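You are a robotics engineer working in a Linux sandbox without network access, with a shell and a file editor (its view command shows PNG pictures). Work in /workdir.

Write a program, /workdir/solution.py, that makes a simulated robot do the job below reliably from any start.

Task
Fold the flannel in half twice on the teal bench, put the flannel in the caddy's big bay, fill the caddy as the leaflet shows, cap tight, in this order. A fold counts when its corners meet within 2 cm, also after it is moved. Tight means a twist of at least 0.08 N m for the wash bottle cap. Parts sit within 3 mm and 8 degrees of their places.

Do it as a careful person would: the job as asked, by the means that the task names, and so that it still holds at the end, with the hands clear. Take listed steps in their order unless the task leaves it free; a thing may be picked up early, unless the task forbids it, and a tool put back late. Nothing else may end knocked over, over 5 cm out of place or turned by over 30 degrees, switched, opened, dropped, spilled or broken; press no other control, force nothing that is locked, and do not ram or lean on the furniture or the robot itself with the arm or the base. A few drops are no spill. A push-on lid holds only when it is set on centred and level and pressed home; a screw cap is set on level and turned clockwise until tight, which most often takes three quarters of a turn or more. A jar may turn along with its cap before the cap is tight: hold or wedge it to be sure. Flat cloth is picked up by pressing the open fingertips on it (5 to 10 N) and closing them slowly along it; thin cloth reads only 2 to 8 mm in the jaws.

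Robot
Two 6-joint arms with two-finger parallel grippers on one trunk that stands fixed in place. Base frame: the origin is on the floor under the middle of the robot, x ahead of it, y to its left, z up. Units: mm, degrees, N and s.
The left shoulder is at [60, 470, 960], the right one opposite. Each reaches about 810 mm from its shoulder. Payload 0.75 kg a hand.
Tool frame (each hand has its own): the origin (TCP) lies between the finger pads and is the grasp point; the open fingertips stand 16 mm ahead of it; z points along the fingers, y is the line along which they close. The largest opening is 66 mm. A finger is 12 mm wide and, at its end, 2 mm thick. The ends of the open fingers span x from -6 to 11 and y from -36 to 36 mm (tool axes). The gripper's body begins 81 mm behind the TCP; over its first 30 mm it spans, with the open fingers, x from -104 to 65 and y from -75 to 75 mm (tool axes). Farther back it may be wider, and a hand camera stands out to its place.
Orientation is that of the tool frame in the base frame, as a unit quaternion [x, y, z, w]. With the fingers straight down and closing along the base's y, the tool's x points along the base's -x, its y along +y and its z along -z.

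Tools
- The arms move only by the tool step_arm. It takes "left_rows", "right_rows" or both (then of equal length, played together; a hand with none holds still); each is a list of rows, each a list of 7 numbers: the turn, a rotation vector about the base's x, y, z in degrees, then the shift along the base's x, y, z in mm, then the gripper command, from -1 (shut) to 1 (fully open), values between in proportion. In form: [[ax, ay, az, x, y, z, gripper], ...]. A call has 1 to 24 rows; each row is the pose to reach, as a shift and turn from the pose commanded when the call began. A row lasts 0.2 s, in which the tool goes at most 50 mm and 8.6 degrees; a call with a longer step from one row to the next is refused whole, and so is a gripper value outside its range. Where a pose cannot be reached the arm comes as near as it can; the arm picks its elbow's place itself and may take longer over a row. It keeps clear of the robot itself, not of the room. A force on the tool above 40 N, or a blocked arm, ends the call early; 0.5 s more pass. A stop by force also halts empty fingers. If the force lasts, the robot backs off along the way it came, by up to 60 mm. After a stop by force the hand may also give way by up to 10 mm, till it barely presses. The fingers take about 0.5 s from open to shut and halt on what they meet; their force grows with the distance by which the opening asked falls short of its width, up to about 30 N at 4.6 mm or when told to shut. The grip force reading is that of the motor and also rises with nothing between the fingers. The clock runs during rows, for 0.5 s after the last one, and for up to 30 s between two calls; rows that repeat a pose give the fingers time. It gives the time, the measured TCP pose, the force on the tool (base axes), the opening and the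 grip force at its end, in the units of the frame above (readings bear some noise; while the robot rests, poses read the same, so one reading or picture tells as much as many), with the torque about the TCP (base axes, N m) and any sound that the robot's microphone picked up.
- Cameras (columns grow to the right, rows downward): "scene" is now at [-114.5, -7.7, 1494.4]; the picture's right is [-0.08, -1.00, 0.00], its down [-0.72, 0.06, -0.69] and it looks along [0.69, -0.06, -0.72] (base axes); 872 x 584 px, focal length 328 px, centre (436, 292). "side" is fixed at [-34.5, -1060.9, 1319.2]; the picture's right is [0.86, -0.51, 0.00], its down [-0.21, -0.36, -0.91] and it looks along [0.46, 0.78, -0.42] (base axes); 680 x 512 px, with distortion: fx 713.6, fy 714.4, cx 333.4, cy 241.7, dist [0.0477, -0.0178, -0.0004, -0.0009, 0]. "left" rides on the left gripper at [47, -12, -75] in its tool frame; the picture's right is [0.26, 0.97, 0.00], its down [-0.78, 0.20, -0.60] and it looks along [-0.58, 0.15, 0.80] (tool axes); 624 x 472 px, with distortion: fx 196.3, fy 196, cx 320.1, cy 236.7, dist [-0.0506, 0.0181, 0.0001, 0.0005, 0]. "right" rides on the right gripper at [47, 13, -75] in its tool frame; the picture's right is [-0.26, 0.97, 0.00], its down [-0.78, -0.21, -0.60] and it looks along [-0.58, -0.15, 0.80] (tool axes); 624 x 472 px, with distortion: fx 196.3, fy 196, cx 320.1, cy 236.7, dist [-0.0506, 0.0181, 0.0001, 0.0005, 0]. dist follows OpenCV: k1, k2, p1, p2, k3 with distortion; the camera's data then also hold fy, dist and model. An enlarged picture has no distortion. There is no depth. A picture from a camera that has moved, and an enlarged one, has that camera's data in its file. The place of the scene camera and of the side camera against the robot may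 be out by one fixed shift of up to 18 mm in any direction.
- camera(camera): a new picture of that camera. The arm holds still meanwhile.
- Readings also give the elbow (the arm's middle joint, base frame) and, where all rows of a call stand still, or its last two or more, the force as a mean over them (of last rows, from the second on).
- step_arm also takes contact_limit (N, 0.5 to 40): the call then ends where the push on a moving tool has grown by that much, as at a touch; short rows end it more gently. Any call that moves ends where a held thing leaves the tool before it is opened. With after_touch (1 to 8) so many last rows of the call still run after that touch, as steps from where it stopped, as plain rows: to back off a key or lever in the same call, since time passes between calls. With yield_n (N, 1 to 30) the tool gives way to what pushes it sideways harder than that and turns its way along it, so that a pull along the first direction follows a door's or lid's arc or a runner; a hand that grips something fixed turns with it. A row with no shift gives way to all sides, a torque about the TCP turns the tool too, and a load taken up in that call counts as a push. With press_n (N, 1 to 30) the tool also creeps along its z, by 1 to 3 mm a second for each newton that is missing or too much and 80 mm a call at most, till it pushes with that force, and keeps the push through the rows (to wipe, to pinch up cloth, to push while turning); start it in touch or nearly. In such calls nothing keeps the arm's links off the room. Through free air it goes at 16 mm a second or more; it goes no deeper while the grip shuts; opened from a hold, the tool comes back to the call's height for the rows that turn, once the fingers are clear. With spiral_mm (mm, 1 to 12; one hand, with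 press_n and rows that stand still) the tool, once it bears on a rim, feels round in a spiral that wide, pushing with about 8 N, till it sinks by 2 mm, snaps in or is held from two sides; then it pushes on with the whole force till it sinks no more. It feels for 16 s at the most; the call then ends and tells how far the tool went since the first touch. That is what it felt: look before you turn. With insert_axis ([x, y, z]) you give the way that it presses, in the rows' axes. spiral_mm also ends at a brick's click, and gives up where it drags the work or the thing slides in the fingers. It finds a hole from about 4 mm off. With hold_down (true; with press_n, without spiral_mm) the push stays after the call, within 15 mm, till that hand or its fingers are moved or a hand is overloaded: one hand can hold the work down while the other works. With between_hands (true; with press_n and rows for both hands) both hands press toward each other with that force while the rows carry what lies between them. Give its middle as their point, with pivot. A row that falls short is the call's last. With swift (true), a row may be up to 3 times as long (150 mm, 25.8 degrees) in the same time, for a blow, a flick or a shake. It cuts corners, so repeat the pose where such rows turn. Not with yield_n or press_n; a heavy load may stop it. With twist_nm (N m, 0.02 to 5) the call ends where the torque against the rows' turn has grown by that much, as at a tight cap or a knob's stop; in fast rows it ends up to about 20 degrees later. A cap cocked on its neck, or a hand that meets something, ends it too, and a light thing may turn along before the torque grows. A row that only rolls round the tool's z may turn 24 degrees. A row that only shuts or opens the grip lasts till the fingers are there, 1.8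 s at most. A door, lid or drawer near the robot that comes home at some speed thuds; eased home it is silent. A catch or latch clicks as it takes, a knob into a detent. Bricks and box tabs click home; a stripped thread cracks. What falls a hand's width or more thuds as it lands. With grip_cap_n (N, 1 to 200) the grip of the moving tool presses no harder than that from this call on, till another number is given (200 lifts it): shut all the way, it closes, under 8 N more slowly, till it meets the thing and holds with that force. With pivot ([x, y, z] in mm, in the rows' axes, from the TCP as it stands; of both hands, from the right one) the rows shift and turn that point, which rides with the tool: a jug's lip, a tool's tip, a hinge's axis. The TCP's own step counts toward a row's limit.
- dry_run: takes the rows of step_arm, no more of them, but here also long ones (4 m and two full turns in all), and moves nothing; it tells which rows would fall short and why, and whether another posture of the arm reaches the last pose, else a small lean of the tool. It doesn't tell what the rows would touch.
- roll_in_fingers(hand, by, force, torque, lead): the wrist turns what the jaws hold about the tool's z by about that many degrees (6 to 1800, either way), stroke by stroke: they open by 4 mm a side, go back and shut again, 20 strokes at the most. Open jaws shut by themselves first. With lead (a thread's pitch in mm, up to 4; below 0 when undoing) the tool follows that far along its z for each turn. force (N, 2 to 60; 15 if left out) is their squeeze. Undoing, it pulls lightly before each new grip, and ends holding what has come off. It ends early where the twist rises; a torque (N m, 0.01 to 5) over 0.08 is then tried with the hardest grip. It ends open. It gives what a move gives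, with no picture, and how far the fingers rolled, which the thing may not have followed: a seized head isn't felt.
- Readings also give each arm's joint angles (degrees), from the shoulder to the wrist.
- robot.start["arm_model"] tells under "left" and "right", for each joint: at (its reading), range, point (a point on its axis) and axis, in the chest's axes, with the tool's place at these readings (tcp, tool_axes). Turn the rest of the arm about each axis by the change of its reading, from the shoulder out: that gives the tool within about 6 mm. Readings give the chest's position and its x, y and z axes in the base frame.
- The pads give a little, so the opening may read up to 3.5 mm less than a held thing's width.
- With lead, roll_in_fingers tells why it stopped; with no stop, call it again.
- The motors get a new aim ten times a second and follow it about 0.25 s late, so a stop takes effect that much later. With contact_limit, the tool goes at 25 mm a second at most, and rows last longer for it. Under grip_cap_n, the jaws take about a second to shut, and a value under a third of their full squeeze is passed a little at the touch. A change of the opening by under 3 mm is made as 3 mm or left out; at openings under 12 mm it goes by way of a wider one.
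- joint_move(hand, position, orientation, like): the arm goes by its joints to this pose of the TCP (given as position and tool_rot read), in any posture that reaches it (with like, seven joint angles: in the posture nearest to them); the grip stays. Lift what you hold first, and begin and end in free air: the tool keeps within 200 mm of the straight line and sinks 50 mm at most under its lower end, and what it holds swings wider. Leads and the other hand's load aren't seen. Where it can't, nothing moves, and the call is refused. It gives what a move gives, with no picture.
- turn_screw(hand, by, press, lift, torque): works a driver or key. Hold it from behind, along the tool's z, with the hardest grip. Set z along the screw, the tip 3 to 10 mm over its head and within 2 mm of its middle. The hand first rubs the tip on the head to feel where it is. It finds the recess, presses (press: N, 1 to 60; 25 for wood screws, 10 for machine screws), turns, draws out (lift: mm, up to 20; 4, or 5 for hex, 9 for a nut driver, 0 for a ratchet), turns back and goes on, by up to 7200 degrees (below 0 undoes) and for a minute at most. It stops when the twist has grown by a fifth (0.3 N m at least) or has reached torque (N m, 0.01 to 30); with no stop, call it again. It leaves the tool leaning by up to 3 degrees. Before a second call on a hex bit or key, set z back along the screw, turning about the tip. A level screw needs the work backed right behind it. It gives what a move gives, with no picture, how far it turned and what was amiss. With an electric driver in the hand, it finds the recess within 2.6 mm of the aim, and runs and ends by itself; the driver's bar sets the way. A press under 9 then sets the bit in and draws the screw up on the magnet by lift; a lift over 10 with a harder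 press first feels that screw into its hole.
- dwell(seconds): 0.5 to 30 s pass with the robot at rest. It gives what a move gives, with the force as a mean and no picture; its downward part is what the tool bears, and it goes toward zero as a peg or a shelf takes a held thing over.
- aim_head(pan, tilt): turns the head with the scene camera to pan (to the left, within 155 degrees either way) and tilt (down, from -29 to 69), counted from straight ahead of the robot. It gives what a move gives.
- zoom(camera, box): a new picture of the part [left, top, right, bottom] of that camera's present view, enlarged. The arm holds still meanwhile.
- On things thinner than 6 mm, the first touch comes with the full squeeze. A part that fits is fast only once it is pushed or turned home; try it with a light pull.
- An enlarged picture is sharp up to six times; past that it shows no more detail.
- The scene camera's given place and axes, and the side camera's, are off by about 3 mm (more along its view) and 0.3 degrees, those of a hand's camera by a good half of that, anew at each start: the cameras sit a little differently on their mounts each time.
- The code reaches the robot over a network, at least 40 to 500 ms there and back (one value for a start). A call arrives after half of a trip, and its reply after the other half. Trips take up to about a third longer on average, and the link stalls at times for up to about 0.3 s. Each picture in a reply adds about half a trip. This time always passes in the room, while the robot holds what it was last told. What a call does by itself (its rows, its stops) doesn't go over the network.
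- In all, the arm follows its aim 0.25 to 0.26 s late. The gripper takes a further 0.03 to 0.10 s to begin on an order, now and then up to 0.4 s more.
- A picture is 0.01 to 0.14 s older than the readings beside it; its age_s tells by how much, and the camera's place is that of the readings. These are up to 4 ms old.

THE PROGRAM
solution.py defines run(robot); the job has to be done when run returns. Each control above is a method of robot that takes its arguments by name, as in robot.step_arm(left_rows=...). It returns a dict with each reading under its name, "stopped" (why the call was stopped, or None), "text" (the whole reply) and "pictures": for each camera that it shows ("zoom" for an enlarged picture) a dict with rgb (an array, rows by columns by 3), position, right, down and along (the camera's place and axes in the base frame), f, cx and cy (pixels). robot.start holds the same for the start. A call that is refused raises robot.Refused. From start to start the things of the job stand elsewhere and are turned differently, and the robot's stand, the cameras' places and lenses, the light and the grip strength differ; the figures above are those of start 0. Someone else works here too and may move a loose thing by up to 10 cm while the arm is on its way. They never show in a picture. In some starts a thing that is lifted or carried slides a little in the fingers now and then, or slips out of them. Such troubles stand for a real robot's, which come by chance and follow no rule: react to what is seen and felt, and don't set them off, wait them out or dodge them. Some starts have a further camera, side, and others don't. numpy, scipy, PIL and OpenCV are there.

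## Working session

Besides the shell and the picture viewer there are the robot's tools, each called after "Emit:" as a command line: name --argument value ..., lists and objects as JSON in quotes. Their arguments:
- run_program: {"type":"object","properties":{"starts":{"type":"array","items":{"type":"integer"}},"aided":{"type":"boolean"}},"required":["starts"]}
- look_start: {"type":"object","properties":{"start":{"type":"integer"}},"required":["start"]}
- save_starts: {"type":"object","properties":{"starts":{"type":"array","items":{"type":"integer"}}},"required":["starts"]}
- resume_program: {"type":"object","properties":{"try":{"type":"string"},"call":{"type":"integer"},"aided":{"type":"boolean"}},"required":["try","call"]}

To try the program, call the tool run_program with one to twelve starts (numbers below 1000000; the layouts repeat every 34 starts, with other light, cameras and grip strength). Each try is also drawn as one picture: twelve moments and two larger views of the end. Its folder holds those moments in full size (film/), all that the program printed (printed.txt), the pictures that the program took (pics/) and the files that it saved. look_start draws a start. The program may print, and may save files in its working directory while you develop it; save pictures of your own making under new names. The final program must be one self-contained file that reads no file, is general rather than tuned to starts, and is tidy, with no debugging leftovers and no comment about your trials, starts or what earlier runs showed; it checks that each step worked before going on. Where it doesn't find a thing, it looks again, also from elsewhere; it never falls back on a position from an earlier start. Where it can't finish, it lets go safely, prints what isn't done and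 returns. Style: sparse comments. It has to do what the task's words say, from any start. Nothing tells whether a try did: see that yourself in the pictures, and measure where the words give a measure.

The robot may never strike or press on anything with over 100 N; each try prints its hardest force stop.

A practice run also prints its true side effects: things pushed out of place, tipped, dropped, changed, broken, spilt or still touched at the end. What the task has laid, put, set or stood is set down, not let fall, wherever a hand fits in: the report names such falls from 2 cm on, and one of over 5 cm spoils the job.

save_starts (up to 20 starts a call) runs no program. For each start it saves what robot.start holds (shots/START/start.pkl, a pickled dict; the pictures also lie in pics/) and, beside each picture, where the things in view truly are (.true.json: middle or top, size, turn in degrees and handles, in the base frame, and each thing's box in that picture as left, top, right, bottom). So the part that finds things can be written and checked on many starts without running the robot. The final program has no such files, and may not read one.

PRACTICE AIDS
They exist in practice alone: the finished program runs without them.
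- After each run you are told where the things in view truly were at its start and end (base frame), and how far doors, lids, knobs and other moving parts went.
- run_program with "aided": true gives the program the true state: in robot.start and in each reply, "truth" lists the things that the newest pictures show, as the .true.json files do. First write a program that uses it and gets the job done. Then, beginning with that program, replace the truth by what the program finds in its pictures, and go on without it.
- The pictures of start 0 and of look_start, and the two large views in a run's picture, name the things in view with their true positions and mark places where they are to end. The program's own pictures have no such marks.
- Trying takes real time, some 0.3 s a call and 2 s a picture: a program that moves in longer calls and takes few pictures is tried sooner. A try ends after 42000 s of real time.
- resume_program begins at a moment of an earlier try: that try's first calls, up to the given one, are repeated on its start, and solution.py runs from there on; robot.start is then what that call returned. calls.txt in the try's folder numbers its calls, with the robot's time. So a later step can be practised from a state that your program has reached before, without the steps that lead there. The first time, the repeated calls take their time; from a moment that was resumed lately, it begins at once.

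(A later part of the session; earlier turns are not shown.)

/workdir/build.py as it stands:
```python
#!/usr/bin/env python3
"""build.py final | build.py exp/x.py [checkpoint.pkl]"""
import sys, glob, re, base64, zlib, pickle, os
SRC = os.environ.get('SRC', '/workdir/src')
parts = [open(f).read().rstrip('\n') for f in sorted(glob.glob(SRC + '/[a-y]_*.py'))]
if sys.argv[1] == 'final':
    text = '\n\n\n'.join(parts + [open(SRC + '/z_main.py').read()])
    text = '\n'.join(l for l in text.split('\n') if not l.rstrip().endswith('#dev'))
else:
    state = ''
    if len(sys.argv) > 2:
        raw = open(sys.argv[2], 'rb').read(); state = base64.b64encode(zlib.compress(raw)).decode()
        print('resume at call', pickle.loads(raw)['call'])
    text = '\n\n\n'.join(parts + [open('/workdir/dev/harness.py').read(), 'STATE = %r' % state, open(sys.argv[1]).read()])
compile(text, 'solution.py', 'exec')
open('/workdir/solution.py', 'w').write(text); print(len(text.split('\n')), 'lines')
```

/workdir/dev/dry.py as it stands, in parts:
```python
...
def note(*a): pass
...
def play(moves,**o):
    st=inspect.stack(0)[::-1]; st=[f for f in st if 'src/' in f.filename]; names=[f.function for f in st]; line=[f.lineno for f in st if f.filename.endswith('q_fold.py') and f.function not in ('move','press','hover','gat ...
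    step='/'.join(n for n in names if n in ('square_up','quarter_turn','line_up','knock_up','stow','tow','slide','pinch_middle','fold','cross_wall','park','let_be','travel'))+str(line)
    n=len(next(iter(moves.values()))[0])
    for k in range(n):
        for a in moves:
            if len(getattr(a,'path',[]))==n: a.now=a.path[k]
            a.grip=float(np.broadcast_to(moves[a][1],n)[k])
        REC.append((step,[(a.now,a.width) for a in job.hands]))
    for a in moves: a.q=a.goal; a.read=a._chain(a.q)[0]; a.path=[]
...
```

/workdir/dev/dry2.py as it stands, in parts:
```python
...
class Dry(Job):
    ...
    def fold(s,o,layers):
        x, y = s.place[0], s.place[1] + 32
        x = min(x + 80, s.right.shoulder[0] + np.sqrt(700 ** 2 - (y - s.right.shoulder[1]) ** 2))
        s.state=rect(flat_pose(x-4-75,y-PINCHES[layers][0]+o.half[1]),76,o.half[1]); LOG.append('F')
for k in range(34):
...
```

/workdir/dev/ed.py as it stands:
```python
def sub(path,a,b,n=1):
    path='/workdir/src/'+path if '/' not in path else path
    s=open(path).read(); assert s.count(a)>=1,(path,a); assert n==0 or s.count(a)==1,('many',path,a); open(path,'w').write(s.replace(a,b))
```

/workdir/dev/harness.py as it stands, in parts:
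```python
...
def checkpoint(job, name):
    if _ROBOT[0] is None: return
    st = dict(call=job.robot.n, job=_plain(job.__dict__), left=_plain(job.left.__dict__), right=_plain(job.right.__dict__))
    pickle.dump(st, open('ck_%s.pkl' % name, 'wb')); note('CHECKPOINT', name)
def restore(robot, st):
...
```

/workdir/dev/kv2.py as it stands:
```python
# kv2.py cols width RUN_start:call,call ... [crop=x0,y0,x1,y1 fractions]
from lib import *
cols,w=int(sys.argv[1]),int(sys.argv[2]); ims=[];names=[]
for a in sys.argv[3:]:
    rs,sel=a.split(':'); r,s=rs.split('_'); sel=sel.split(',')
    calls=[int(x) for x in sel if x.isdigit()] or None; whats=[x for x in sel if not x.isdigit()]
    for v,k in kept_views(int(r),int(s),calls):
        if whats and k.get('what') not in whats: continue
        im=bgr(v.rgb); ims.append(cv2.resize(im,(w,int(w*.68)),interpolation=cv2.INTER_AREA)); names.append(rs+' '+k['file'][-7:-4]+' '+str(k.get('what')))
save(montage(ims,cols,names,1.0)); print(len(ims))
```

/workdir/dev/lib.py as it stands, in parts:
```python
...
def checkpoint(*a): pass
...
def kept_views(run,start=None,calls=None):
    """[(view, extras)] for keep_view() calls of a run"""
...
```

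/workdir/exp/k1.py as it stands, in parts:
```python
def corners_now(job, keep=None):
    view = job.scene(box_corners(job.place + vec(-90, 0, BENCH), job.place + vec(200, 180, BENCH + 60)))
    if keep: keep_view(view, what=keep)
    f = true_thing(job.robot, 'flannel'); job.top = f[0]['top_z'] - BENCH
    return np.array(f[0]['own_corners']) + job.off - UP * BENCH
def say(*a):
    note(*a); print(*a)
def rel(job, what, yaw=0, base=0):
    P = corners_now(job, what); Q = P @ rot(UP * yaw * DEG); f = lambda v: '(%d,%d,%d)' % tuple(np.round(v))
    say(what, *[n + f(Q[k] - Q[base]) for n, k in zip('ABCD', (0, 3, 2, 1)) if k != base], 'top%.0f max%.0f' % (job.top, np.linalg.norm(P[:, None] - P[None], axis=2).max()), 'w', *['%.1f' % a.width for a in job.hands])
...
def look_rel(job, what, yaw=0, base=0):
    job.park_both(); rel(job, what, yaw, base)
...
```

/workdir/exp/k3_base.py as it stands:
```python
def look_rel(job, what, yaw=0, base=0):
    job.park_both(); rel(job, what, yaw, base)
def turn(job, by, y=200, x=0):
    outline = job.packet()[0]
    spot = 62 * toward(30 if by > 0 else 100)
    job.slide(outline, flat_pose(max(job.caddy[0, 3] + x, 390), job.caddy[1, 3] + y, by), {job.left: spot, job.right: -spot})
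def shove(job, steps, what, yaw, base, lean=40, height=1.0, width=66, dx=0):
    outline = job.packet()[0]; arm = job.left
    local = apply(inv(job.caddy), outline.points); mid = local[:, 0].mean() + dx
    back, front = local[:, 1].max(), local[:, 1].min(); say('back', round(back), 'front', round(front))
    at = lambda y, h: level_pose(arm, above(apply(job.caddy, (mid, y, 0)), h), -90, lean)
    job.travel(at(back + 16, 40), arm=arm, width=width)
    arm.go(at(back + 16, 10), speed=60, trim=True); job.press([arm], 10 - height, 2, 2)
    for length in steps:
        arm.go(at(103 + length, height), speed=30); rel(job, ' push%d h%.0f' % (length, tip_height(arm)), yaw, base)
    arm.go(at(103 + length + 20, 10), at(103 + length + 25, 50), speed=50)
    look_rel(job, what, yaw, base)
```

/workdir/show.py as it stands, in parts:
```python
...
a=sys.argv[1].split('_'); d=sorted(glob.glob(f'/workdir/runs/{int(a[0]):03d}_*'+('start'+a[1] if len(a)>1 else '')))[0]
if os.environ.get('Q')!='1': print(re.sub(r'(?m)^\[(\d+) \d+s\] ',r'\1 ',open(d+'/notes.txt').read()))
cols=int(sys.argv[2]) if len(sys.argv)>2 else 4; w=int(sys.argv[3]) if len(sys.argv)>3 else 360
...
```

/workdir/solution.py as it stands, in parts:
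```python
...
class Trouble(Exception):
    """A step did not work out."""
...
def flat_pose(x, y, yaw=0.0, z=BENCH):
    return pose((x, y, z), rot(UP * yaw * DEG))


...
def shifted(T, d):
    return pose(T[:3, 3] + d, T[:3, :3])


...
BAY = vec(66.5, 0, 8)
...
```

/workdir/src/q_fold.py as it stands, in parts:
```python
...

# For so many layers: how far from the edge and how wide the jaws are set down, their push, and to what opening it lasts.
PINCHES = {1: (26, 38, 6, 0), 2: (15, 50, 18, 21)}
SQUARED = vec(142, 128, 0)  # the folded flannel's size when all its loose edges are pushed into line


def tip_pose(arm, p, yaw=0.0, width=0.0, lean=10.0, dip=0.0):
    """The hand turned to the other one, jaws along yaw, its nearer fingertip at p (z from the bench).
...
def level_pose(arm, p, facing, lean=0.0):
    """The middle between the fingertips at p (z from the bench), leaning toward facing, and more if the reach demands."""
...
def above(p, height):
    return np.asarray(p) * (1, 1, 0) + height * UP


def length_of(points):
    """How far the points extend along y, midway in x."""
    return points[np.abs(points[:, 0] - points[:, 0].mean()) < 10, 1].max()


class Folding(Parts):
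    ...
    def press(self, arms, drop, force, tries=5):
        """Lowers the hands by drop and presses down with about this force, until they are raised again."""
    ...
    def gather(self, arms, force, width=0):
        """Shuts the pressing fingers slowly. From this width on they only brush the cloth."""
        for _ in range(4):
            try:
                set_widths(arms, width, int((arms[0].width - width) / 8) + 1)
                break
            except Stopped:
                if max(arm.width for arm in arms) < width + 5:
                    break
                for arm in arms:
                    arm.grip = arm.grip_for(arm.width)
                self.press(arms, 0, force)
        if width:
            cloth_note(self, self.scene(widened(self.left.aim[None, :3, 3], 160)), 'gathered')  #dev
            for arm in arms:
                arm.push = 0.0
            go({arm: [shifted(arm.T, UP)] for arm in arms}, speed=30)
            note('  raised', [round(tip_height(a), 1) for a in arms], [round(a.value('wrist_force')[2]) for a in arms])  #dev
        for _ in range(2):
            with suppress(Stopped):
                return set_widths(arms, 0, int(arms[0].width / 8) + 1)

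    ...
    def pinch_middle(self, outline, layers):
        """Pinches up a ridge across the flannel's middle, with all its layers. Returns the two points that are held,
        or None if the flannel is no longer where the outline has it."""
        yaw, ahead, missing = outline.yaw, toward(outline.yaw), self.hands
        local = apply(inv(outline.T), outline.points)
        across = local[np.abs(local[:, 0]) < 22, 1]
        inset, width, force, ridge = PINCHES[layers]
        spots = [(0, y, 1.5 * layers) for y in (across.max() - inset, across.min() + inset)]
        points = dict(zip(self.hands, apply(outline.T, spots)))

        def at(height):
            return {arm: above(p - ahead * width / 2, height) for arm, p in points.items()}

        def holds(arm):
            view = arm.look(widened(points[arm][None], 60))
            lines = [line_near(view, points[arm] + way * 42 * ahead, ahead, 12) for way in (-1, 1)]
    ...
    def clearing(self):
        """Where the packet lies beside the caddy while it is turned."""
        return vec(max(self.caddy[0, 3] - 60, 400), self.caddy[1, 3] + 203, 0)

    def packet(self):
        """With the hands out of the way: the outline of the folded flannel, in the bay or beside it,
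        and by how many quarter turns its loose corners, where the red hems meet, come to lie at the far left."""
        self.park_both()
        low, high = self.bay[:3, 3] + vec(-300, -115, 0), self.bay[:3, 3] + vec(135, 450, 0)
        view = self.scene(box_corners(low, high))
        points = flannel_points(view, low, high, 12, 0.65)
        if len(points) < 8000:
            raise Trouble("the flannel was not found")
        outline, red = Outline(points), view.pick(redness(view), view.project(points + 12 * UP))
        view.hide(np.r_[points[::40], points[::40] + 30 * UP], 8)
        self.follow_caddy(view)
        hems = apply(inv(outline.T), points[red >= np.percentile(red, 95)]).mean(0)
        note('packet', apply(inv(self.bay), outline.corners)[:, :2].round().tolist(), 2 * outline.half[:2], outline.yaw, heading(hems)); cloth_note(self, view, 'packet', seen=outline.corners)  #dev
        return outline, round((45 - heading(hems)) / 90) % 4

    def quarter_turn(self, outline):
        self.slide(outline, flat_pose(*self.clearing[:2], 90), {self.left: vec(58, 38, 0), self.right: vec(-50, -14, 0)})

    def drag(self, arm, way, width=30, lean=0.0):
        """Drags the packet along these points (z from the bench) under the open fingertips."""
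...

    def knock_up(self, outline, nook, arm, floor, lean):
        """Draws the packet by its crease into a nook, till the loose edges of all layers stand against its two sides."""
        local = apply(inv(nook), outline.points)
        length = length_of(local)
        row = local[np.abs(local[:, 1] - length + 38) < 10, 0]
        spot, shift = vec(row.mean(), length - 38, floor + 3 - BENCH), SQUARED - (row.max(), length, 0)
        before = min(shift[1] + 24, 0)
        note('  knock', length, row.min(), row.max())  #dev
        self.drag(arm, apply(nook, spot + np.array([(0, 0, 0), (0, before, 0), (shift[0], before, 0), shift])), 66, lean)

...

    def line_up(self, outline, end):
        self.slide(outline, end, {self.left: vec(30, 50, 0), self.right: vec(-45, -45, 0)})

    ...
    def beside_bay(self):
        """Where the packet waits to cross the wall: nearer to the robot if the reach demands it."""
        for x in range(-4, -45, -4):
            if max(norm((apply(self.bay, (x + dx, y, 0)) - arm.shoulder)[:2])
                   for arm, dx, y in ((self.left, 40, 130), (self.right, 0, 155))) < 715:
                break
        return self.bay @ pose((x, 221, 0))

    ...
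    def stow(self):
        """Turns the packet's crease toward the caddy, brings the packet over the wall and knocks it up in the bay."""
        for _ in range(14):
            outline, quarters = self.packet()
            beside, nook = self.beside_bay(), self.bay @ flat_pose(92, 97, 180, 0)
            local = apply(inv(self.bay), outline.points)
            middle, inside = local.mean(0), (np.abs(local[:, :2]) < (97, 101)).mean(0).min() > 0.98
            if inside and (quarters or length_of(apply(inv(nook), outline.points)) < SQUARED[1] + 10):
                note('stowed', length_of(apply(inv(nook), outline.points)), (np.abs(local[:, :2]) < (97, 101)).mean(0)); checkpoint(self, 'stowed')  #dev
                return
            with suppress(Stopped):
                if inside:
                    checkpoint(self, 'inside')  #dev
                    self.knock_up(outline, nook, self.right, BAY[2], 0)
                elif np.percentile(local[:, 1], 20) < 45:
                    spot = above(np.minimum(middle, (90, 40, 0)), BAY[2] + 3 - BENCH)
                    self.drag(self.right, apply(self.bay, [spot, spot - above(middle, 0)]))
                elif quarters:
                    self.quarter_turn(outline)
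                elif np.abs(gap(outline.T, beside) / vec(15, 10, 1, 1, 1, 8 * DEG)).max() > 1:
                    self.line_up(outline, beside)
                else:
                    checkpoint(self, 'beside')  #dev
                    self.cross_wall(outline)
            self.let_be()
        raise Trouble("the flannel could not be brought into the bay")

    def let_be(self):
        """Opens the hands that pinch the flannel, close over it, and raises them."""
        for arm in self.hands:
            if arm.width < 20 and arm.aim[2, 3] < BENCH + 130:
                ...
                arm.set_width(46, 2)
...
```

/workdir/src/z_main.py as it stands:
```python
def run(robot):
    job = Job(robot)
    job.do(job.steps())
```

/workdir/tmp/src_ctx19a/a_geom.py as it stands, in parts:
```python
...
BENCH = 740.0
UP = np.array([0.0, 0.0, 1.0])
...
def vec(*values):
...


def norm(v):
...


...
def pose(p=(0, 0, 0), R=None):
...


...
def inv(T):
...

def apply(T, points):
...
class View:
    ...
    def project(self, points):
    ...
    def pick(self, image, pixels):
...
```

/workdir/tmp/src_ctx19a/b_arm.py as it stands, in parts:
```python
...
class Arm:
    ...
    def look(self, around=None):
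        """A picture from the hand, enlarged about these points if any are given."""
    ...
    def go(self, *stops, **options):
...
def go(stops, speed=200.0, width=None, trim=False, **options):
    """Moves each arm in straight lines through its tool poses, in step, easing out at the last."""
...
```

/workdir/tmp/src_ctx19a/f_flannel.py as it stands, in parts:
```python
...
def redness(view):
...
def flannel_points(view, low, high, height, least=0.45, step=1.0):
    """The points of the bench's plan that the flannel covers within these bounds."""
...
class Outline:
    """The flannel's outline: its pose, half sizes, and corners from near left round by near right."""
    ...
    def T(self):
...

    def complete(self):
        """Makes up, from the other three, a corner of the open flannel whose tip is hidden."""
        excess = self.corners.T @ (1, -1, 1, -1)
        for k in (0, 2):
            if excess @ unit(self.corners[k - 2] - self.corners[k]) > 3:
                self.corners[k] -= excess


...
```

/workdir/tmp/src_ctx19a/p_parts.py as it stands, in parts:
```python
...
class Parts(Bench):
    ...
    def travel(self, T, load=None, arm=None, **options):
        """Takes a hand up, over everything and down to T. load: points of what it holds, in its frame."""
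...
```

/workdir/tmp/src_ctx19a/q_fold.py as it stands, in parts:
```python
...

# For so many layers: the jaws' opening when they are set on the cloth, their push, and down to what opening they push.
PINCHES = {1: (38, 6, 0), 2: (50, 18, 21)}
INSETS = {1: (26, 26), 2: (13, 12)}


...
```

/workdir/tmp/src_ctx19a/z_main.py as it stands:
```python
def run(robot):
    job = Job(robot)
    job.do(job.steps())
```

```bash
cd /workdir/dev && cat > pk.py <<'E'
# pk.py RUN[_start] : per look at the packet: call, B/C/D relative to A in the packet's frame (along: + = sticks out; side: + = inside), max
import sys,glob,re,numpy as np,ast
for a in sys.argv[1:]:
  for d in sorted(glob.glob('/workdir/runs/%s'%(a.replace('_','_start') if '_' in a else a+'_*'))):
    out=[];head=None;ev=''
    for l in open(d+'/notes.txt'):
        m=re.match(r'\[(\d+) \d+s\] *(.*)',l)
        if not m: continue
        n,t=m.groups()
        if t.startswith('packet '):
            yaw,h=map(float,t.split()[-2:]); q=round((45-h)/90)%4; head=yaw+90-90*q; size=re.findall(r'\] \[ ?([\d.]+) +([\d.]+)',t)[0]
        elif t.startswith('knock'): ev+=' K(%s)'%','.join('%.0f'%float(x) for x in t.split()[1:])
        elif t.startswith('crease'): ev+=' X'
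        elif t.startswith(('STOPPED','TROUBLE','squared','stowed')): ev+=' '+t[:12]
        elif t.startswith('TRUE flannel'): f=t[t.index('AB'):]; out.append('f'+f.replace(' ','')) if int(f.split()[1])<60 or int(f.split()[3])<60 else 0
        elif t.startswith('TRUE packet'):
            P=np.array(ast.literal_eval(t[t.index('['):t.rindex(']')+1]),float); c,s=np.cos(np.radians(head)),np.sin(np.radians(head))
            Q=(P-P[0])[:,:2]@np.array([[c,-s],[s,c]])
            out.append('%s\n  %s q%d y%.0f %.0fx%.0f %s t%.0f m%s'%(ev,n,q,yaw,*map(float,size),' '.join('%d,%d'%tuple(Q[k].round()) for k in (3,2,1)),float(t.split('top')[1].split()[0]),t.split()[-1])); ev=''
    print(d.split('/')[-1],' '.join(out),ev)
E
python3 pk.py 144 | cut -c1-150 | awk '/start/{n=0} n++<17'
```

```text
144_start1 fAB12DC3max305 fAB11DC4max303 fAB14DC5max19  STOPPED stop
  123 q3 y4 163x149 4,14 18,8 15,4 t36 m19 
  143 q2 y-12 160x160 6,14 20,7 19,5 t35 m21  K(176,28,179)
  161 q3 y-4 167x152 -18,17 -16,27 -16,28 t36 m34 
  180 q2 y-8 150x162 -18,16 -15,25 -14,23 t34 m29  STOPPED righ
  190 q2 y-8 150x162 -18,16 -15,25 -14,23 t34 m29  STOPPED righ
  200 q2 y-8 150x162 -18,16 -15,25 -14,23 t34 m29  STOPPED righ
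  210 q2 y-7 150x162 -18,16 -14,25 -14,23 t34 m29  STOPPED righ
  220 q2 y-8 150x162 -18,16 -15,25 -14,23 t34 m29 fAB24DC3max29  STOPPED righ TROUBLE Trac
  231 q2 y-8 150x162 -18,16 -15,25 -14,23 t34 m29  STOPPED righ
  241 q2 y-8 150x162 -18,16 -15,25 -14,23 t34 m29  STOPPED righ
  251 q2 y-7 150x162 -18,16 -14,25 -14,23 t34 m29  STOPPED righ
  261 q2 y-7 150x162 -18,16 -14,25 -14,23 t34 m29  STOPPED righ
  271 q2 y-8 150x162 -18,16 -15,25 -14,23 t34 m29  STOPPED righ
  281 q2 y-8 150x162 -18,16 -15,25 -14,23 t34 m29  STOPPED righ
  291 q2 y-7 150x162 -18,16 -14,25 -14,23 t34 m29  STOPPED righ
  301 q2 y-7 150x162 -18,16 -14,25 -14,23 t34 m29 fAB24DC3max29  STOPPED righ TROUBLE Trac
144_start13 fAB12DC2max302 fAB13DC3max303 fAB18DC3max19 
  108 q3 y2 164x152 9,16 17,7 16,9 t28 m19 
  127 q2 y-14 161x159 8,15 17,7 14,10 t29 m18  K(175,34,189)
  147 q2 y-8 160x152 13,9 21,6 24,4 t27 m24  squared 137.
  148 q2 y-8 160x153 13,9 21,6 24,4 t27 m24 
  165 q1 y-11 155x150 14,12 20,6 23,4 t20 m23 
  185 q0 y-11 150x160 14,12 20,5 23,4 t22 m23 
  202 q0 y-3 151x159 13,12 21,5 23,4 t22 m23  X
  227 q0 y-6 154x158 12,14 16,5 15,3 t29 m19  K(173,18,164)
  237 q0 y-0 155x148 13,10 15,2 14,0 t38 m16  K(140,-7,145)
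  246 q0 y-0 156x147 12,10 14,2 13,0 t40 m16  stowed 137.9
144_start28 fAB11DC5max307 fAB11DC5max307 fAB30DC6max33  STOPPED stop
  106 q3 y0 159x158 19,23 28,17 27,11 t28 m33 
  124 q3 y-10 168x156 -25,19 -18,27 -14,29 t28 m33 
  142 q2 y-10 154x164 -24,21 -18,29 -16,32 t21 m35  K(173,24,183)
  161 q2 y-1 162x148 -12,19 -4,26 -2,26 t25 m26 
  179 q1 y-2 158x150 19,14 27,6 27,4 t24 m27 
  197 q0 y-11 149x164 22,20 30,10 25,9 t23 m31 
  216 q3 y-13 162x156 22,20 30,10 27,9 t21 m32 
  235 q2 y-14 163x159 21,22 30,14 27,13 t21 m33 fAB25DC3max25  K(192,34,186) TROUBLE Trac
  256 q2 y-1 170x139 18,17 19,12 20,13 t26 m25 
  273 q2 y-2 164x154 17,21 26,12 27,14 t21 m30  K(172,15,163)
  291 q2 y0 178x128 1,21 3,15 4,17 t33 m21  squared 121.
  292 q2 y2 178x133 2,21 4,15 5,17 t33 m21 
  311 q1 y-8 154x161 22,24 32,15 33,17 t20 m37 
  330 q0 y-8 157x161 22,23 32,14 33,16 t22 m37 
  349 q0 y-5 156x163 23,23 33,14 34,16 t21 m37  X
  374 q0 y-3 158x167 19,20 29,11 28,10 t29 m31  K(181,15,165)
144_start5 fAB11DC2max304 fAB12DC4max305 fAB102DC24max102 
  111 q3 y-5 161x181 -17,101 31,58 28,37 t31 m102 
  129 q2 y-5 190x159 -3,101 37,48 39,36 t30 m101  K(173,37,199)
  147 q2 y3 181x151 -3,86 35,33 34,19 t30 m86 
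  167 q2 y-4 181x159 -5,94 37,45 37,27 t29 m94  K(175,29,189)
  186 q2 y2 182x151 -11,92 28,37 27,20 t31 m92  squared 133.
  187 q2 y2 182x151 -11,92 28,37 27,20 t31 m92 
  204 q1 y-21 159x175 -23,90 25,44 30,33 t29 m93 
  223 q0 y-5 171x157 -6,96 33,41 37,33 t29 m96 
  241 q0 y-2 170x160 -9,97 36,46 33,22 t28 m97  X
  267 q3 y3 170x177 91,-43 48,-28 22,-13 t35 m102  stowed 173.9
```

```bash
cd /workdir/dev && for s in 5 28 1 13; do echo "== $s"; sed -n '/CHECKPOINT placed2/,/CHECKPOINT hung2/p' ../runs/144_start$s/notes.txt | tr -d "[](),'" | tr -s ' ' | cut -d' ' -f1,3- | cut -c1-130 | grep -v CHECK; done; python3 kv2.py 4 420 144_5:gathered,pinched,lifted,ridge
```

```text
== 5
87 line left 1.75
88 line right -1.75
90 press left 1.4 push 18.0 f 11.4 array-1.9 2.9 right -0.9 push 18.0 f 10.1 array-5.2 -4.8
91 press left 1.3 push 24.6 f 14.1 array-2.7 2.2 right -1.2 push 25.9 f 13.2 array-1.1 -1.2
92 press left 1.3 push 28.5 f 17.5 array0.8 1.4 right -1.3 push 30.7 f 17.5 array-5.5 -3.5
92 tips left array1.65 0.28 1.11 right array-0.41 -0.34 -0.65
94 TRUE gathered 602 125 3 338 78 3 338 76 1 595 116 1 top 25.00 AB 12 DC 3 max 269
95 raised np.float642.0 np.float640.5 -2 -2
97 TRUE pinched 595 132 3 339 78 2 338 75 1 592 121 1 top 26.00 AB 12 DC 3 max 263
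98 ridge left 9.90 -48.2 None
99 ridge right 3.70 -48.0 44.5
101 TRUE lifted 481 112 41 453 92 29 456 50 5 516 42 1 top 179.00 AB 88 DC 48 max 88
== 28
75 line left 3.25
76 line right -0.75
78 press left 1.3 push 18.0 f 13.1 array-5.6 5.3 right -1.3 push 18.0 f 10.6 array-4.7 -6.6
79 press left 1.2 push 22.9 f 14.5 array-2. 2.3 right -1.5 push 25.4 f 14.4 array-5. -5.
80 press right -1.5 push 29.0 f 15.1 array-4.7 -6.4
80 tips left array1.18 0.4 0.79 right array-0.77 -0.2 -0.73
81 STOP stopped in row 3 right hand: the held thing left the tool; the commanded pose is now the measured one
81 STOPPED stopped in row 3 right hand: the held thing left the tool; the commanded pose is now the measured one
82 press left 1.6 push 18.0 f 4.0 array 2.6 -3. right -1.2 push 18.0 f 7.9 array-0.4 0.3
83 press left 1.3 push 32.0 f 10.6 array 3.9 -4.1 right -1.2 push 28.1 f 12.3 array-0.4 0.7
84 press left 1.0 push 39.4 f 14.2 array 0.2 -1.5 right -1.4 push 33.8 f 15.6 array-0.1 1.7
85 press left 0.9 push 43.2 f 15.6 array 5.5 -4.3
87 TRUE gathered 563 120 3 294 95 2 291 93 1 559 110 1 top 22.00 AB 11 DC 4 max 273
88 raised np.float642.2 np.float64-0.5 -3 -3
90 TRUE pinched 565 116 3 295 93 2 293 91 1 561 107 1 top 27.00 AB 10 DC 3 max 273
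91 ridge left 3.50 -45.8 43.7
92 ridge right 2.40 -44.5 48.2
94 TRUE lifted 437 107 24 422 85 29 425 76 22 432 97 21 top 178.00 AB 12 DC 12 max 33
== 1
97 line left 2.75
98 line right -2.00
100 press left 1.4 push 18.0 f 13.1 array-3.1 2.5 right -0.6 push 18.0 f 8.6 array-3.6 -4.6
101 press left 1.2 push 22.9 f 15.0 array-4.3 2.2 right -0.8 push 27.4 f 13.1 array-2.2 -3.2
102 press right -0.7 push 32.3 f 14.8 array1.6 4.7
102 tips left array-0.67 0.64 0.92 right array-0.87 0.12 0.04
103 STOP stopped in row 4 right hand: the held thing left the tool; the commanded pose is now the measured one
103 STOPPED stopped in row 4 right hand: the held thing left the tool; the commanded pose is now the measured one
104 TRUE gathered 521 271 3 251 247 2 249 245 1 519 260 1 top 23.00 AB 11 DC 3 max 273
105 raised np.float642.4 np.float640.2 0 -4
107 TRUE pinched 521 268 3 250 248 2 248 245 1 519 257 1 top 23.00 AB 11 DC 4 max 274
108 ridge left 3.80 -43.5 47.3
109 ridge right 1.90 -48.5 41.8
111 TRUE lifted 395 260 23 376 245 28 379 242 22 392 250 23 top 177.00 AB 10 DC 7 max 25
== 13
84 line left 4.00
85 line right -2.75
87 press left 0.4 push 18.0 f 12.6 array-1.3 2.4 right 0.1 push 18.0 f 12.3 array-4.7 -7.1
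88 press left 0.4 push 23.4 f 13.8 array-0.2 -0.6 right -0.1 push 23.7 f 17.1 array-5. -7.8
89 press left 0.4 push 27.6 f 15.5 array-1. 0.9
89 tips left array-0.98 1.98 0.11 right array 0.19 -0.38 0.66
91 TRUE gathered 518 224 3 244 186 3 244 187 1 512 215 1 top 22.00 AB 11 DC 2 max 277
92 raised np.float641.4 np.float642.2 -4 -2
94 TRUE pinched 517 226 3 245 188 3 245 188 1 514 215 1 top 26.00 AB 12 DC 2 max 275
95 ridge left 3.10 -45.5 46.5
96 ridge right 2.00 -45.8 None
98 TRUE lifted 380 207 26 369 195 29 370 198 23 377 196 25 top 179.00 AB 11 DC 7 max 17
9
```

View /workdir/tmp/a.png

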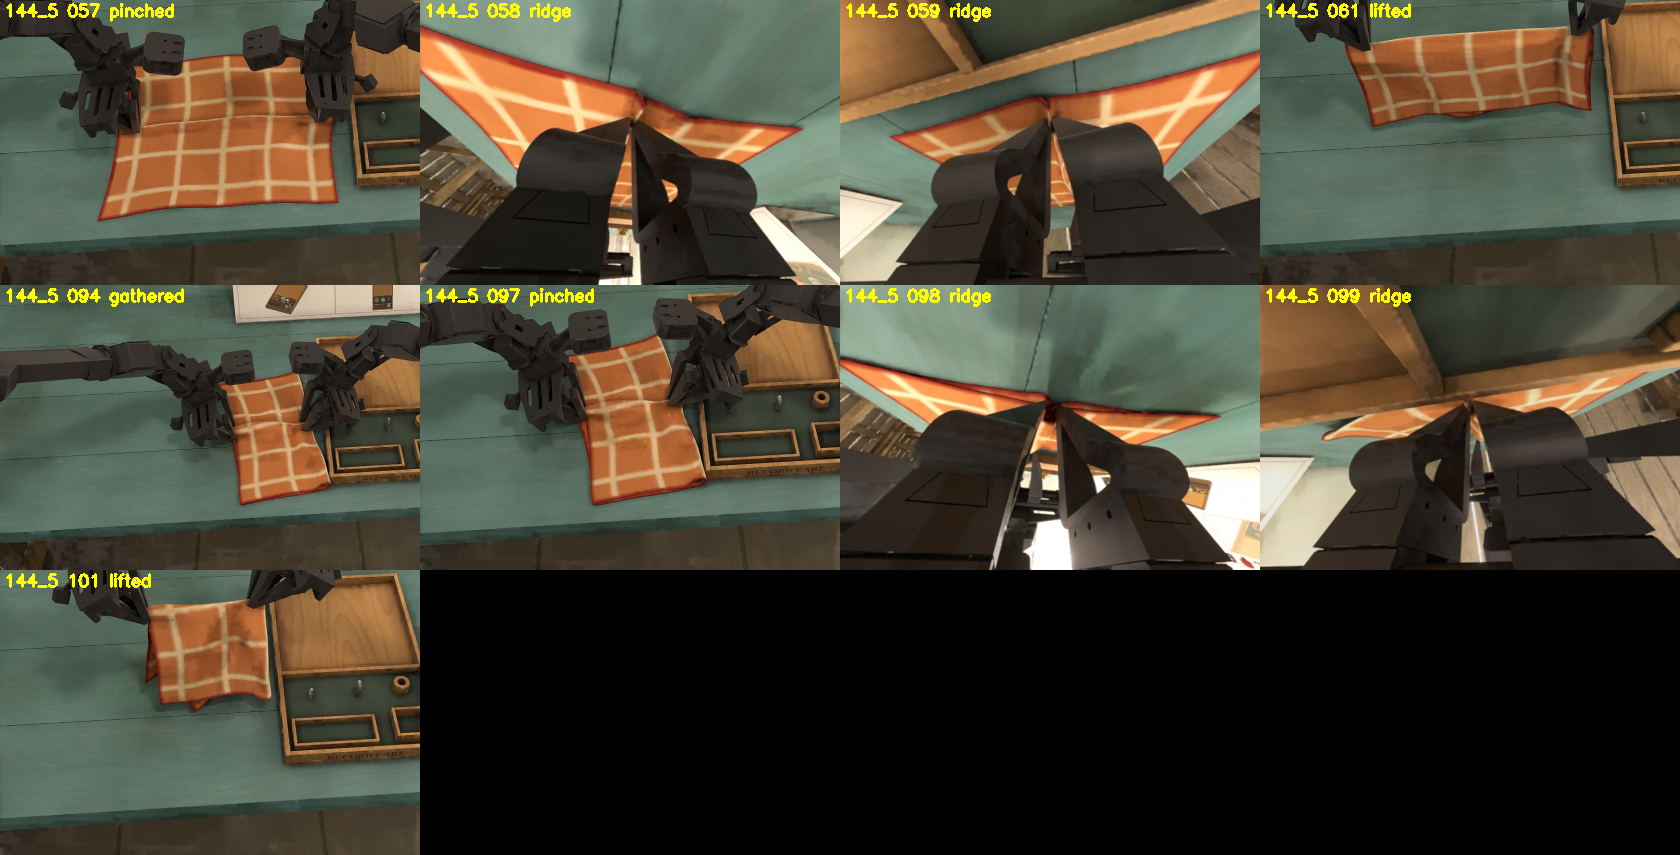

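```bash
cd /workdir/dev && for s in 13 1; do echo "== $s"; sed -n '/CHECKPOINT turned/,/TRUE packet/p' ../runs/144_start$s/notes.txt | head -14 | tr -d "[](),'" | tr -s ' ' | cut -d' ' -f1,3- | cut -c1-130 | grep -v "CHECK\|follow"; done; grep -h "TRUE packet" ../runs/144_start13/notes.txt | sed -n 2p;  grep -h "TRUE packet" ../runs/144_start1/notes.txt | sed -n 2p; python3 kv2.py 4 420 144_13:127,141,142,143,147 144_1:143,155,156,157,161 144_28:106,124
```

```text
== 13
130 press right -0.4 push 2.0 f 3.2 array-2.7 -7.5
130 knock 174.91 33.88 188.88
133 press left 2.3 push 6.0 f 3.4 array-4.2 3.8
134 press left 2.3 push 8.6 f 4.3 array-4.1 2.6
135 press left 2.1 push 10.3 f 3.3 array-2.7 2.1
136 press left 2.0 push 13.0 f 7.7 array-3.6 3.1
138 TRUE dragged 292 76 1 295 59 2 296 58 1 296 63 1 top 32.00 AB 14 DC 2 max 18
147 packet -140.0 257.0 -162.0 109.0 -20.0 104.0 -5.0 221.0 160.07 152.33 -8.19 -178.86
147 TRUE packet 285 65 1 286 41 2 288 43 1 292 51 1 top 27.00 AB 16 DC 3 max 24
== 1
146 press right -1.5 push 2.0 f 1.1 array-3.1 -7.5
147 press right -1.4 push 2.9 f 0.9 array-3.1 -8.6
147 knock 175.90 27.95 178.95
150 press left 3.2 push 6.0 f 6.9 array-4.9 2. 
152 TRUE dragged 287 127 1 293 93 2 293 89 1 297 100 1 top 33.00 AB 29 DC 4 max 38
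161 packet -189.0 255.0 -198.0 106.0 -53.0 105.0 -56.0 226.0 166.53 151.51 -3.76 176.06
161 TRUE packet 295 116 1 309 87 13 309 88 1 312 98 2 top 36.00 AB 25 DC 12 max 34
183 STOPPED right hand out of reach approached as far as the arm can
190 packet -163.0 270.0 -199.0 145.0 -53.0 127.0 -31.0 272.0 149.64 162.32 -7.69 -92.62
190 TRUE packet 432 100 1 457 111 3 459 111 1 450 116 1 top 34.00 AB 24 DC 3 max 29
[127 255s]    TRUE packet [[310, 99, 1], [316, 83, 6], [313, 81, 4], [323, 88, 2]] top 29.00 AB 17 DC 4 max 18
[143 301s]    TRUE packet [[314, 153, 1], [315, 133, 3], [317, 132, 1], [326, 144, 2]] top 35.00 AB 15 DC 3 max 21
6
```

```bash
cd /workdir/dev && python3 kv2.py 4 420 144_13:127,138,147 144_1:143,152,161 144_28:106,124
```

```text
8
```

View /workdir/tmp/a.png

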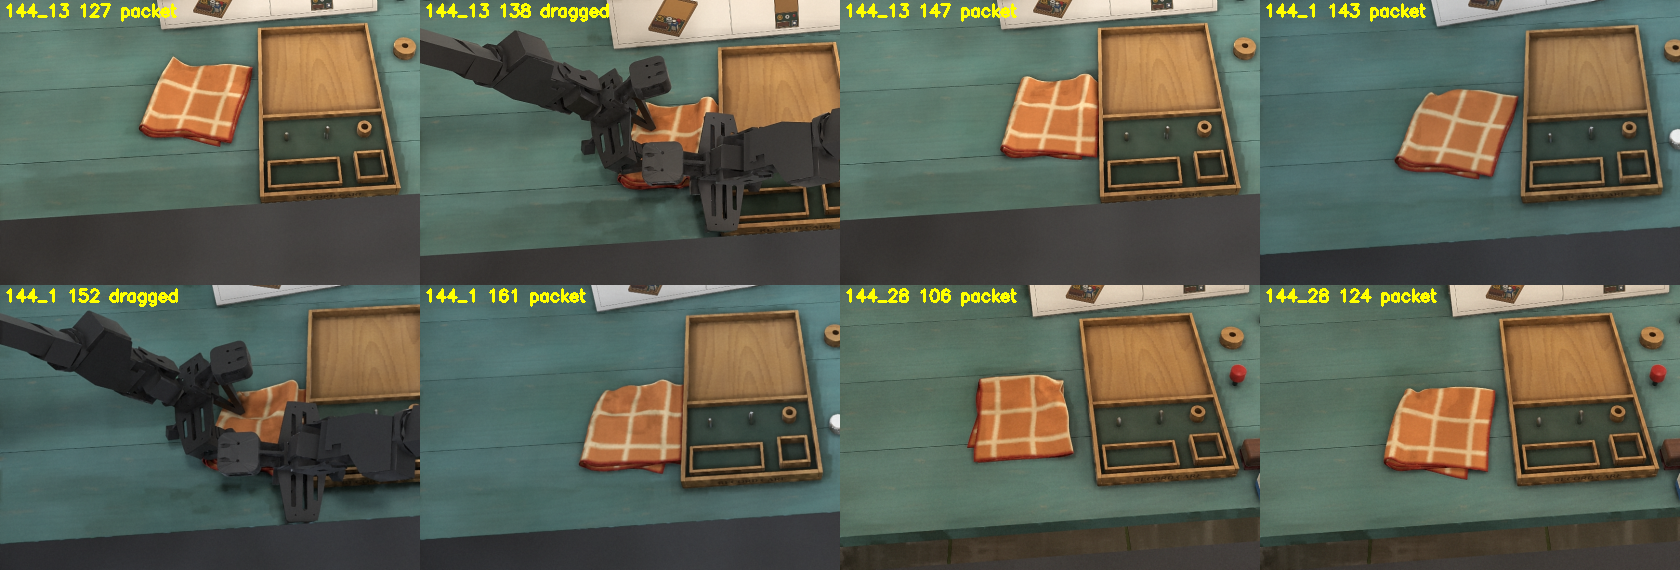

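```bash
cd /workdir
cat > exp/k5_base.py <<'E'
def slant(job, what, side=0.6, ends=(135, 125, 115), inset=38, back=0):
    outline = job.packet()[0]; arm = job.left; wall = job.caddy @ pose((0, 103, 0))
    local = apply(inv(wall), outline.points); edge = local[np.abs(local[:, 1] - local[:, 1].mean() - 35) < 10, 0].min()
    nose = local[np.abs(local[:, 0] - edge - 30) < 10, 1].max(); tip = local[local[:, 0] < edge + 30, 1].min()
    spot = vec(edge + 62, nose - inset - 4, 0); say('nose', round(nose), 'tip', round(tip), 'yaw', round(outline.yaw))
    at = lambda d, h: level_pose(arm, above(apply(wall, spot + d), h), -90 + outline.yaw, 20)
    job.travel(at(0, 55), arm=arm, width=66); arm.go(at(0, 22), speed=80, trim=True); job.press([arm], 19, 6)
    rel(job, ' pressed', 90)
    arm.go(at(vec(0, 15 - tip, 0), 3), speed=40)
    for e in ends:
        d = vec(side * (nose - e + 15 - tip), e - nose, 0); arm.go(at(d, 3), speed=40); rel(job, ' end%d' % e, 90)
    if back: d[1] += back; arm.go(at(d, 3), speed=40)
    return at, d
def side_push(job, steps, y=32):
    R = job.right; P = corners_now(job); x = P[:, 0].min(); Y = job.caddy[1, 3] + 103 + y
    at = lambda dx, h: tip_pose(R, vec(x + dx, Y, h), lean=28, dip=20)
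    job.travel(at(-14, 50), width=0); R.go(at(-14, 12), speed=80, trim=True); job.press([R], 12, 2, 1)
    for s in steps:
        R.go(at(s, 0), speed=30); rel(job, ' side%d' % s, 90)
    R.go(at(-5, 8), at(-5, 60), speed=50)
E
cat > /tmp/v.py <<'E'
def experiment(self):
    self.quarter_turn(self.packet()[0]); look_rel(self, 'turned', 90); checkpoint(self, 'turned')
    at, d = slant(self, 'slant')
    side_push(self, (10, 20))
    self.left.go(at(d, 55), speed=60); look_rel(self, 'done', 90); checkpoint(self, 'squared')
E
cat exp/k_base.py exp/k3_base.py exp/k5_base.py /tmp/v.py > exp/k1.py; ./build.py exp/k1.py runs/144_start28/ck_fold2.pkl
```

```text
resume at call 98
2334 lines
```

Emit:
resume_program --try "144_start28" --call 98 --aided true

```text
start 28: the program ran to its end; ended at 271 s after 47 calls; force stops 0; side effects: none; picture: runs/145_start28/film.png
truly, at the start (base frame, mm): flannel middle [492.0, 115.0, 741.0], its own corners [[315.0, 249.0, 741.0], [357.0, -50.0, 741.0], [658.0, -14.0, 741.0], [617.0, 285.0, 743.0]], 100% lying open; teal bench top [620.0, -20.0, 740.0], turned -90.0 degrees; caddy's big bay top [551.0, -170.0, 748.0], turned -90.0 degrees; velvet record brush middle [347.0, -338.0, 758.0], turned -91.0 degrees; record wash bottle middle [290.0, -314.0, 780.0], turned -92.0 degrees; record weight middle [469.0, -522.0, 758.0], turned 115.0 degrees; spindle adapter middle [569.0, -467.0, 749.0], turned 72.0 degrees; spindle adapter middle [639.0, -419.0, 749.0], turned 13.0 degrees; stylus brush middle [496.0, -316.0, 760.0], turned 131.0 degrees; wash bottle cap middle [448.0, -422.0, 749.0], turned 84.0 degrees; record care caddy middle [485.0, -170.0, 761.0], turned -90.0 degrees; brush stand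 middle [595.0, -335.0, 749.0], turned -180.0 degrees
truly, at the end (base frame, mm): flannel middle [456.0, -12.0, 749.0], its own corners [[369.0, -59.0, 741.0], [370.0, -65.0, 743.0], [374.0, -65.0, 741.0], [384.0, -64.0, 742.0]], 21% lying open; teal bench top [620.0, -20.0, 740.0], turned -90.0 degrees; caddy's big bay top [552.0, -170.0, 748.0], turned -90.0 degrees; velvet record brush middle [347.0, -338.0, 758.0], turned -91.0 degrees; record wash bottle middle [290.0, -314.0, 780.0], turned -92.0 degrees; record weight middle [469.0, -522.0, 758.0], turned 115.0 degrees; spindle adapter middle [569.0, -467.0, 749.0], turned 72.0 degrees; spindle adapter middle [639.0, -419.0, 749.0], turned 13.0 degrees; stylus brush middle [496.0, -316.0, 760.0], turned 131.0 degrees; wash bottle cap middle [448.0, -422.0, 749.0], turned 84.0 degrees; brush stand middle [595.0, -335.0, 749.0], turned -180.0 degrees; record care caddy middle [485.0, -170.0, 761.0], turned -90.0 degrees
turned B(-22,-22,0) C(-30,-14,0) D(-30,-10,1) top28 max33 w 0.0 0.0
nose 193 tip 38 yaw -10
 pressed B(-23,-22,0) C(-31,-14,0) D(-31,-10,1) top21 max34 w 65.8 0.0
 end135 B(-17,-21,0) C(-19,-12,0) D(-20,-8,0) top38 max27 w 65.8 0.0
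 end125 B(-8,-18,0) C(-10,-9,0) D(-11,-6,1) top43 max20 w 65.8 0.0
 end115 B(-3,-17,1) C(-4,-8,0) D(-5,-4,1) top48 max17 w 65.8 0.0
 side10 B(-4,-15,1) C(-5,-7,0) D(-4,-4,2) top50 max16 w 65.8 0.0
 side20 B(-6,-13,1) C(-7,-3,0) D(-5,0,0) top50 max14 w 65.8 0.0
done B(-5,-15,1) C(-6,-5,0) D(-6,-1,2) top44 max16 w 65.5 0.0
```

```bash
cd /workdir
cd dev; sed -n '/^def redness/,/^class Outline/p' ../src/f_flannel.py; grep -n "def kept_views" -A12 lib.py; cat > hem2.py <<'E'
from lib import *
CAD={1:(435,-20),28:(485,-170),5:(535,-170),13:(385,-70),24:(385,-70)}
for r,s in ((144,1),(144,28),(144,13),(140,24),(143,24)):
    bay=vec(CAD[s][0]+66,CAD[s][1],BENCH); last=None; out=[]
    for v,k in kept_views(r,s,None):
        if k.get('what')!='packet': continue
        f=[t for t in k['truth'] if t['name']=='flannel'][0]; c=np.mean(f['own_corners'],0)
        if last is not None and norm(c-last)<3: continue
        last=c; v.hidden[:]=False
        pts=flannel_points(v,bay+vec(-300,-115,0),bay+vec(135,450,0),12,.65); o=Outline(pts); red=v.pick(redness(v),v.project(pts+12*UP))
        loc=apply(inv(o.T),pts); true=np.sign(apply(inv(o.T),c)[:2]); res=[]
        for ax in (0,1):
            sc=[np.median([red[(np.abs(loc[:,1-ax]-t)<3)&(way*loc[:,ax]>40)].max() for t in range(-45,46,9)]) for way in (1,-1)]
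            res.append('%.2f/%.2f'%tuple(sc[::int(true[ax])]))
        out.append('%s%s %s'%('-+'[int(true[0]>0)],'-+'[int(true[1]>0)],' '.join(res)))
    print(r,s,' | '.join(out))
E
python3 hem2.py
```

```text
def redness(view):
    way, strength, _ = tones(view)
    return strength * np.cos(way * DEG)


def flannel_points(view, low, high, height, least=0.45, step=1.0):
    """The points of the bench's plan that the flannel covers within these bounds."""
    plan = Plan(low, high, step)
    red, valid = plan.warp(view, BENCH + height, redness(view))
    labels, count = ndimage.label(closed(ndimage.binary_opening((red > least) & valid), 7 / step))
    sizes = np.bincount(labels.ravel())[1:]
    points = plan.xy[labels == sizes.argmax() + 1] if count else np.zeros((0, 2))
    return np.c_[points, np.full(len(points), BENCH)]


class Outline:
31:def kept_views(run,start=None,calls=None):
32-    """[(view, extras)] for keep_view() calls of a run"""
33-    d=run_dir(run,start); pics={}
34-    for f in glob.glob(d+'/pics/*.png'):
35-        j=json.load(open(f[:-4]+'.json')); pics[f]=j
36-    out=[]
37-    for f in sorted(glob.glob(d+'/view_*.pkl')):
38-        if calls is not None and int(f[-7:-4]) not in calls: continue
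39-        k=pickle.load(open(f,'rb')); v=View.__new__(View); v.__dict__.update(k.pop('view')[1])
40-        if 'jpg' in v.__dict__:
41-            import zlib
42-            v.rgb=cv2.imdecode(v.__dict__.pop('jpg'),1); v.hidden=np.unpackbits(np.frombuffer(zlib.decompress(v.hidden),np.uint8))[:v.rgb[...,0].size].reshape(v.rgb.shape[:2])>0
43-        if 'rgb' not in v.__dict__:
144 1 -+ 1.14/0.76 1.16/0.75 | -- 1.23/0.75 1.15/0.75 | -- 1.28/0.75 0.95/0.74 | +- 1.11/0.72 1.24/0.73
144 28 -+ 1.31/0.74 1.18/0.73 | -- 1.35/0.74 1.09/0.72 | +- 0.97/0.73 1.22/0.72 | +- 1.02/0.73 1.24/0.72 | +- 1.00/0.73 1.21/0.72 | ++ 1.16/0.72 1.12/0.74 | -+ 1.19/0.74 1.18/0.72 | -- 1.36/0.75 1.16/0.72 | -- 1.38/0.73 0.97/0.71 | -- 1.31/0.73 1.18/0.72 | -- 1.38/0.74 0.82/0.72 | +- 1.00/0.72 1.23/0.73 | ++ 1.20/0.73 1.15/0.73 | ++ 1.18/0.73 1.14/0.73 | ++ 1.15/0.75 1.18/0.74 | ++ 1.15/0.77 1.14/0.75 | ++ 1.17/0.74 1.16/0.73 | ++ 1.08/0.77 1.14/0.74 | ++ 1.13/0.75 1.17/0.74 | ++ 1.06/0.78 1.16/0.74
144 13 -+ 1.14/0.75 1.23/0.72 | -- 1.31/0.73 1.13/0.73 | -- 1.29/0.73 1.14/0.72 | +- 1.09/0.72 1.24/0.72 | ++ 1.19/0.73 1.15/0.73 | ++ 1.16/0.72 1.13/0.71 | ++ 1.11/0.77 1.14/0.73 | ++ 1.06/0.78 1.16/0.74
140 24 -- 1.23/0.71 1.16/0.73 | -- 1.25/0.74 0.92/0.72 | +- 0.86/0.74 1.20/0.72 | +- 0.87/0.72 1.22/0.71 | ++ 1.11/0.71 1.00/0.72
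143 24 ++ 1.10/0.71 1.15/0.72
```

```bash
cd /workdir/dev && cat > /tmp/e.py <<'E'
from ed import sub
f='q_fold.py'
sub(f,'''# For so many layers: how far from the edge and how wide the jaws are set down, their push, and to what opening it lasts.
PINCHES = {1: (26, 38, 6, 0), 2: (15, 50, 18, 21)}
SQUARED = vec(142, 128, 0)  # the folded flannel's size when all its loose edges are pushed into line
''','''# For so many layers: the jaws' opening when they are set on the cloth, their push, and down to what opening they push.
PINCHES = {1: (38, 6, 0), 2: (50, 18, 21)}
SQUARED = 132  # from the second crease to a wall, when the ends of all layers stand against it
''')
sub(f,'inset, width, force, ridge = PINCHES','width, force, ridge = PINCHES')
sub(f,'(across.max() - inset, across.min() + inset)','(across.max() - 26, across.min() + 28 / layers)')
sub(f,'go({arm: [shifted(arm.T, UP)] for arm in arms}','go({arm: [shifted(arm.T, 3 * UP)] for arm in arms}')
sub(f,'''def length_of(points):
    """How far the points extend along y, midway in x."""
    return points[np.abs(points[:, 0] - points[:, 0].mean()) < 10, 1].max()
''','''def extent(outline, wall):
    """For a packet with its loose ends toward a wall, in that wall's frame: x of its open and of its folded side,
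    and y of its ends and of its second crease, on the open side."""
    x, y, _ = apply(inv(wall), outline.points).T
    row = x[np.abs(y - y.mean() - 35) < 10]
    column = y[np.abs(x - row.min() - 30) < 10]
    return row.min(), row.max(), column.min(), column.max()
''')
sub(f,'''        hems = apply(inv(outline.T), points[red >= np.percentile(red, 95)]).mean(0)
''','''        hems = outline.reddest_sides(red)
''')
sub('f_flannel.py','''    def complete(self):''','''    def reddest_sides(self, red):
        """Along each of its two axes: on which side, 1 or -1, the points' redness shows a hem."""
        def hem(out, along):
            return np.median([red[(np.abs(along - at) < 3) & (out > 40)].max(initial=0) for at in range(-45, 46, 9)])

        x, y, _ = apply(inv(self.T), self.points).T
        return np.sign([hem(x, y) - hem(-x, y), hem(y, x) - hem(-y, x)])

    def complete(self):''')
p='/workdir/src/'+f; s=open(p).read()
a=s.index('    def knock_up'); b=s.index('    def line_up')
s=s[:a]+'''    def knock_up(self, outline, wall, arm, aside, lean):
        """Drags the packet by its second crease till the ends of all layers stand against the wall.
        aside: how far it has gone along the wall when they touch, and at last."""
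        side, _, ends, crease = extent(outline, wall)
        shifts = np.array([(0, 0, 0), (aside[0], min(15 - ends, 0), 0), (aside[1], SQUARED - 15 - crease, 0)])
        note('  knock', *extent(outline, wall))  #dev
        self.drag(arm, apply(wall, shifts + (side + 62, crease - 42, 3 - BENCH)), 66, lean)

    def square_up(self):
        """Knocks the packet's corners together on the bench, against the caddy's wall."""
        for _ in range(8):
            outline, quarters = self.packet()
            wall = self.caddy @ pose((0, 103, 0))
            if quarters == 2 and extent(outline, wall)[3] < SQUARED:
                note('squared', extent(outline, wall)[3]); checkpoint(self, 'squared')  #dev
                return
            with suppress(Stopped):
                if quarters != 2:
                    self.quarter_turn(outline)
                elif abs(outline.yaw) > 15 or norm(above(outline.T[:3, 3], 0) - self.clearing) > 60:
                    self.line_up(outline, flat_pose(*self.clearing[:2]))
                else:
                    checkpoint(self, 'turned')  #dev
                    self.knock_up(outline, wall, self.left, (-20, 0), 20)
            self.let_be()
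        raise Trouble("the flannel's corners could not be brought together")

'''+s[b:]
open(p,'w').write(s)
sub(f,'flat_pose(*self.clearing[:2], 90)','flat_pose(*self.clearing[:2], 97)')
sub(f,'''            beside, nook = self.beside_bay(), self.bay @ flat_pose(92, 97, 180, 0)''','''            beside, wall = self.beside_bay(), self.bay @ flat_pose(92, 97, 180, BAY[2])''')
sub(f,'''            if inside and (quarters or length_of(apply(inv(nook), outline.points)) < SQUARED[1] + 10):
                note('stowed', length_of(apply(inv(nook), outline.points)),''','''            if inside and (quarters or extent(outline, wall)[3] < SQUARED):
                note('stowed', extent(outline, wall)[3],''')
sub(f,'''                    self.knock_up(outline, nook, self.right, BAY[2], 0)''','''                    self.knock_up(outline, wall, self.right, vec(142, 147) - extent(outline, wall)[1], 0)''')
sub('../dev/dry.py','PINCHES[layers][0]','28/layers'); sub('../dev/dry2.py','PINCHES[layers][0]','28/layers')
sub('../dev/harness.py',"pickle.dump(st, open('ck_%s.pkl' % name, 'wb'))","name += '+' * sum(('CHECKPOINT ' + name) == l.split('] ', 1)[-1].rstrip('+') for l in _NOTES)\n    pickle.dump(st, open('ck_%s.pkl' % name, 'wb'))")
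E
python3 - < /tmp/e.py; cd ..; ./build.py exp/f8.py; python3 -m pyflakes solution.py | head
```

```text
2239 lines
python3.13: No module named pyflakes
```

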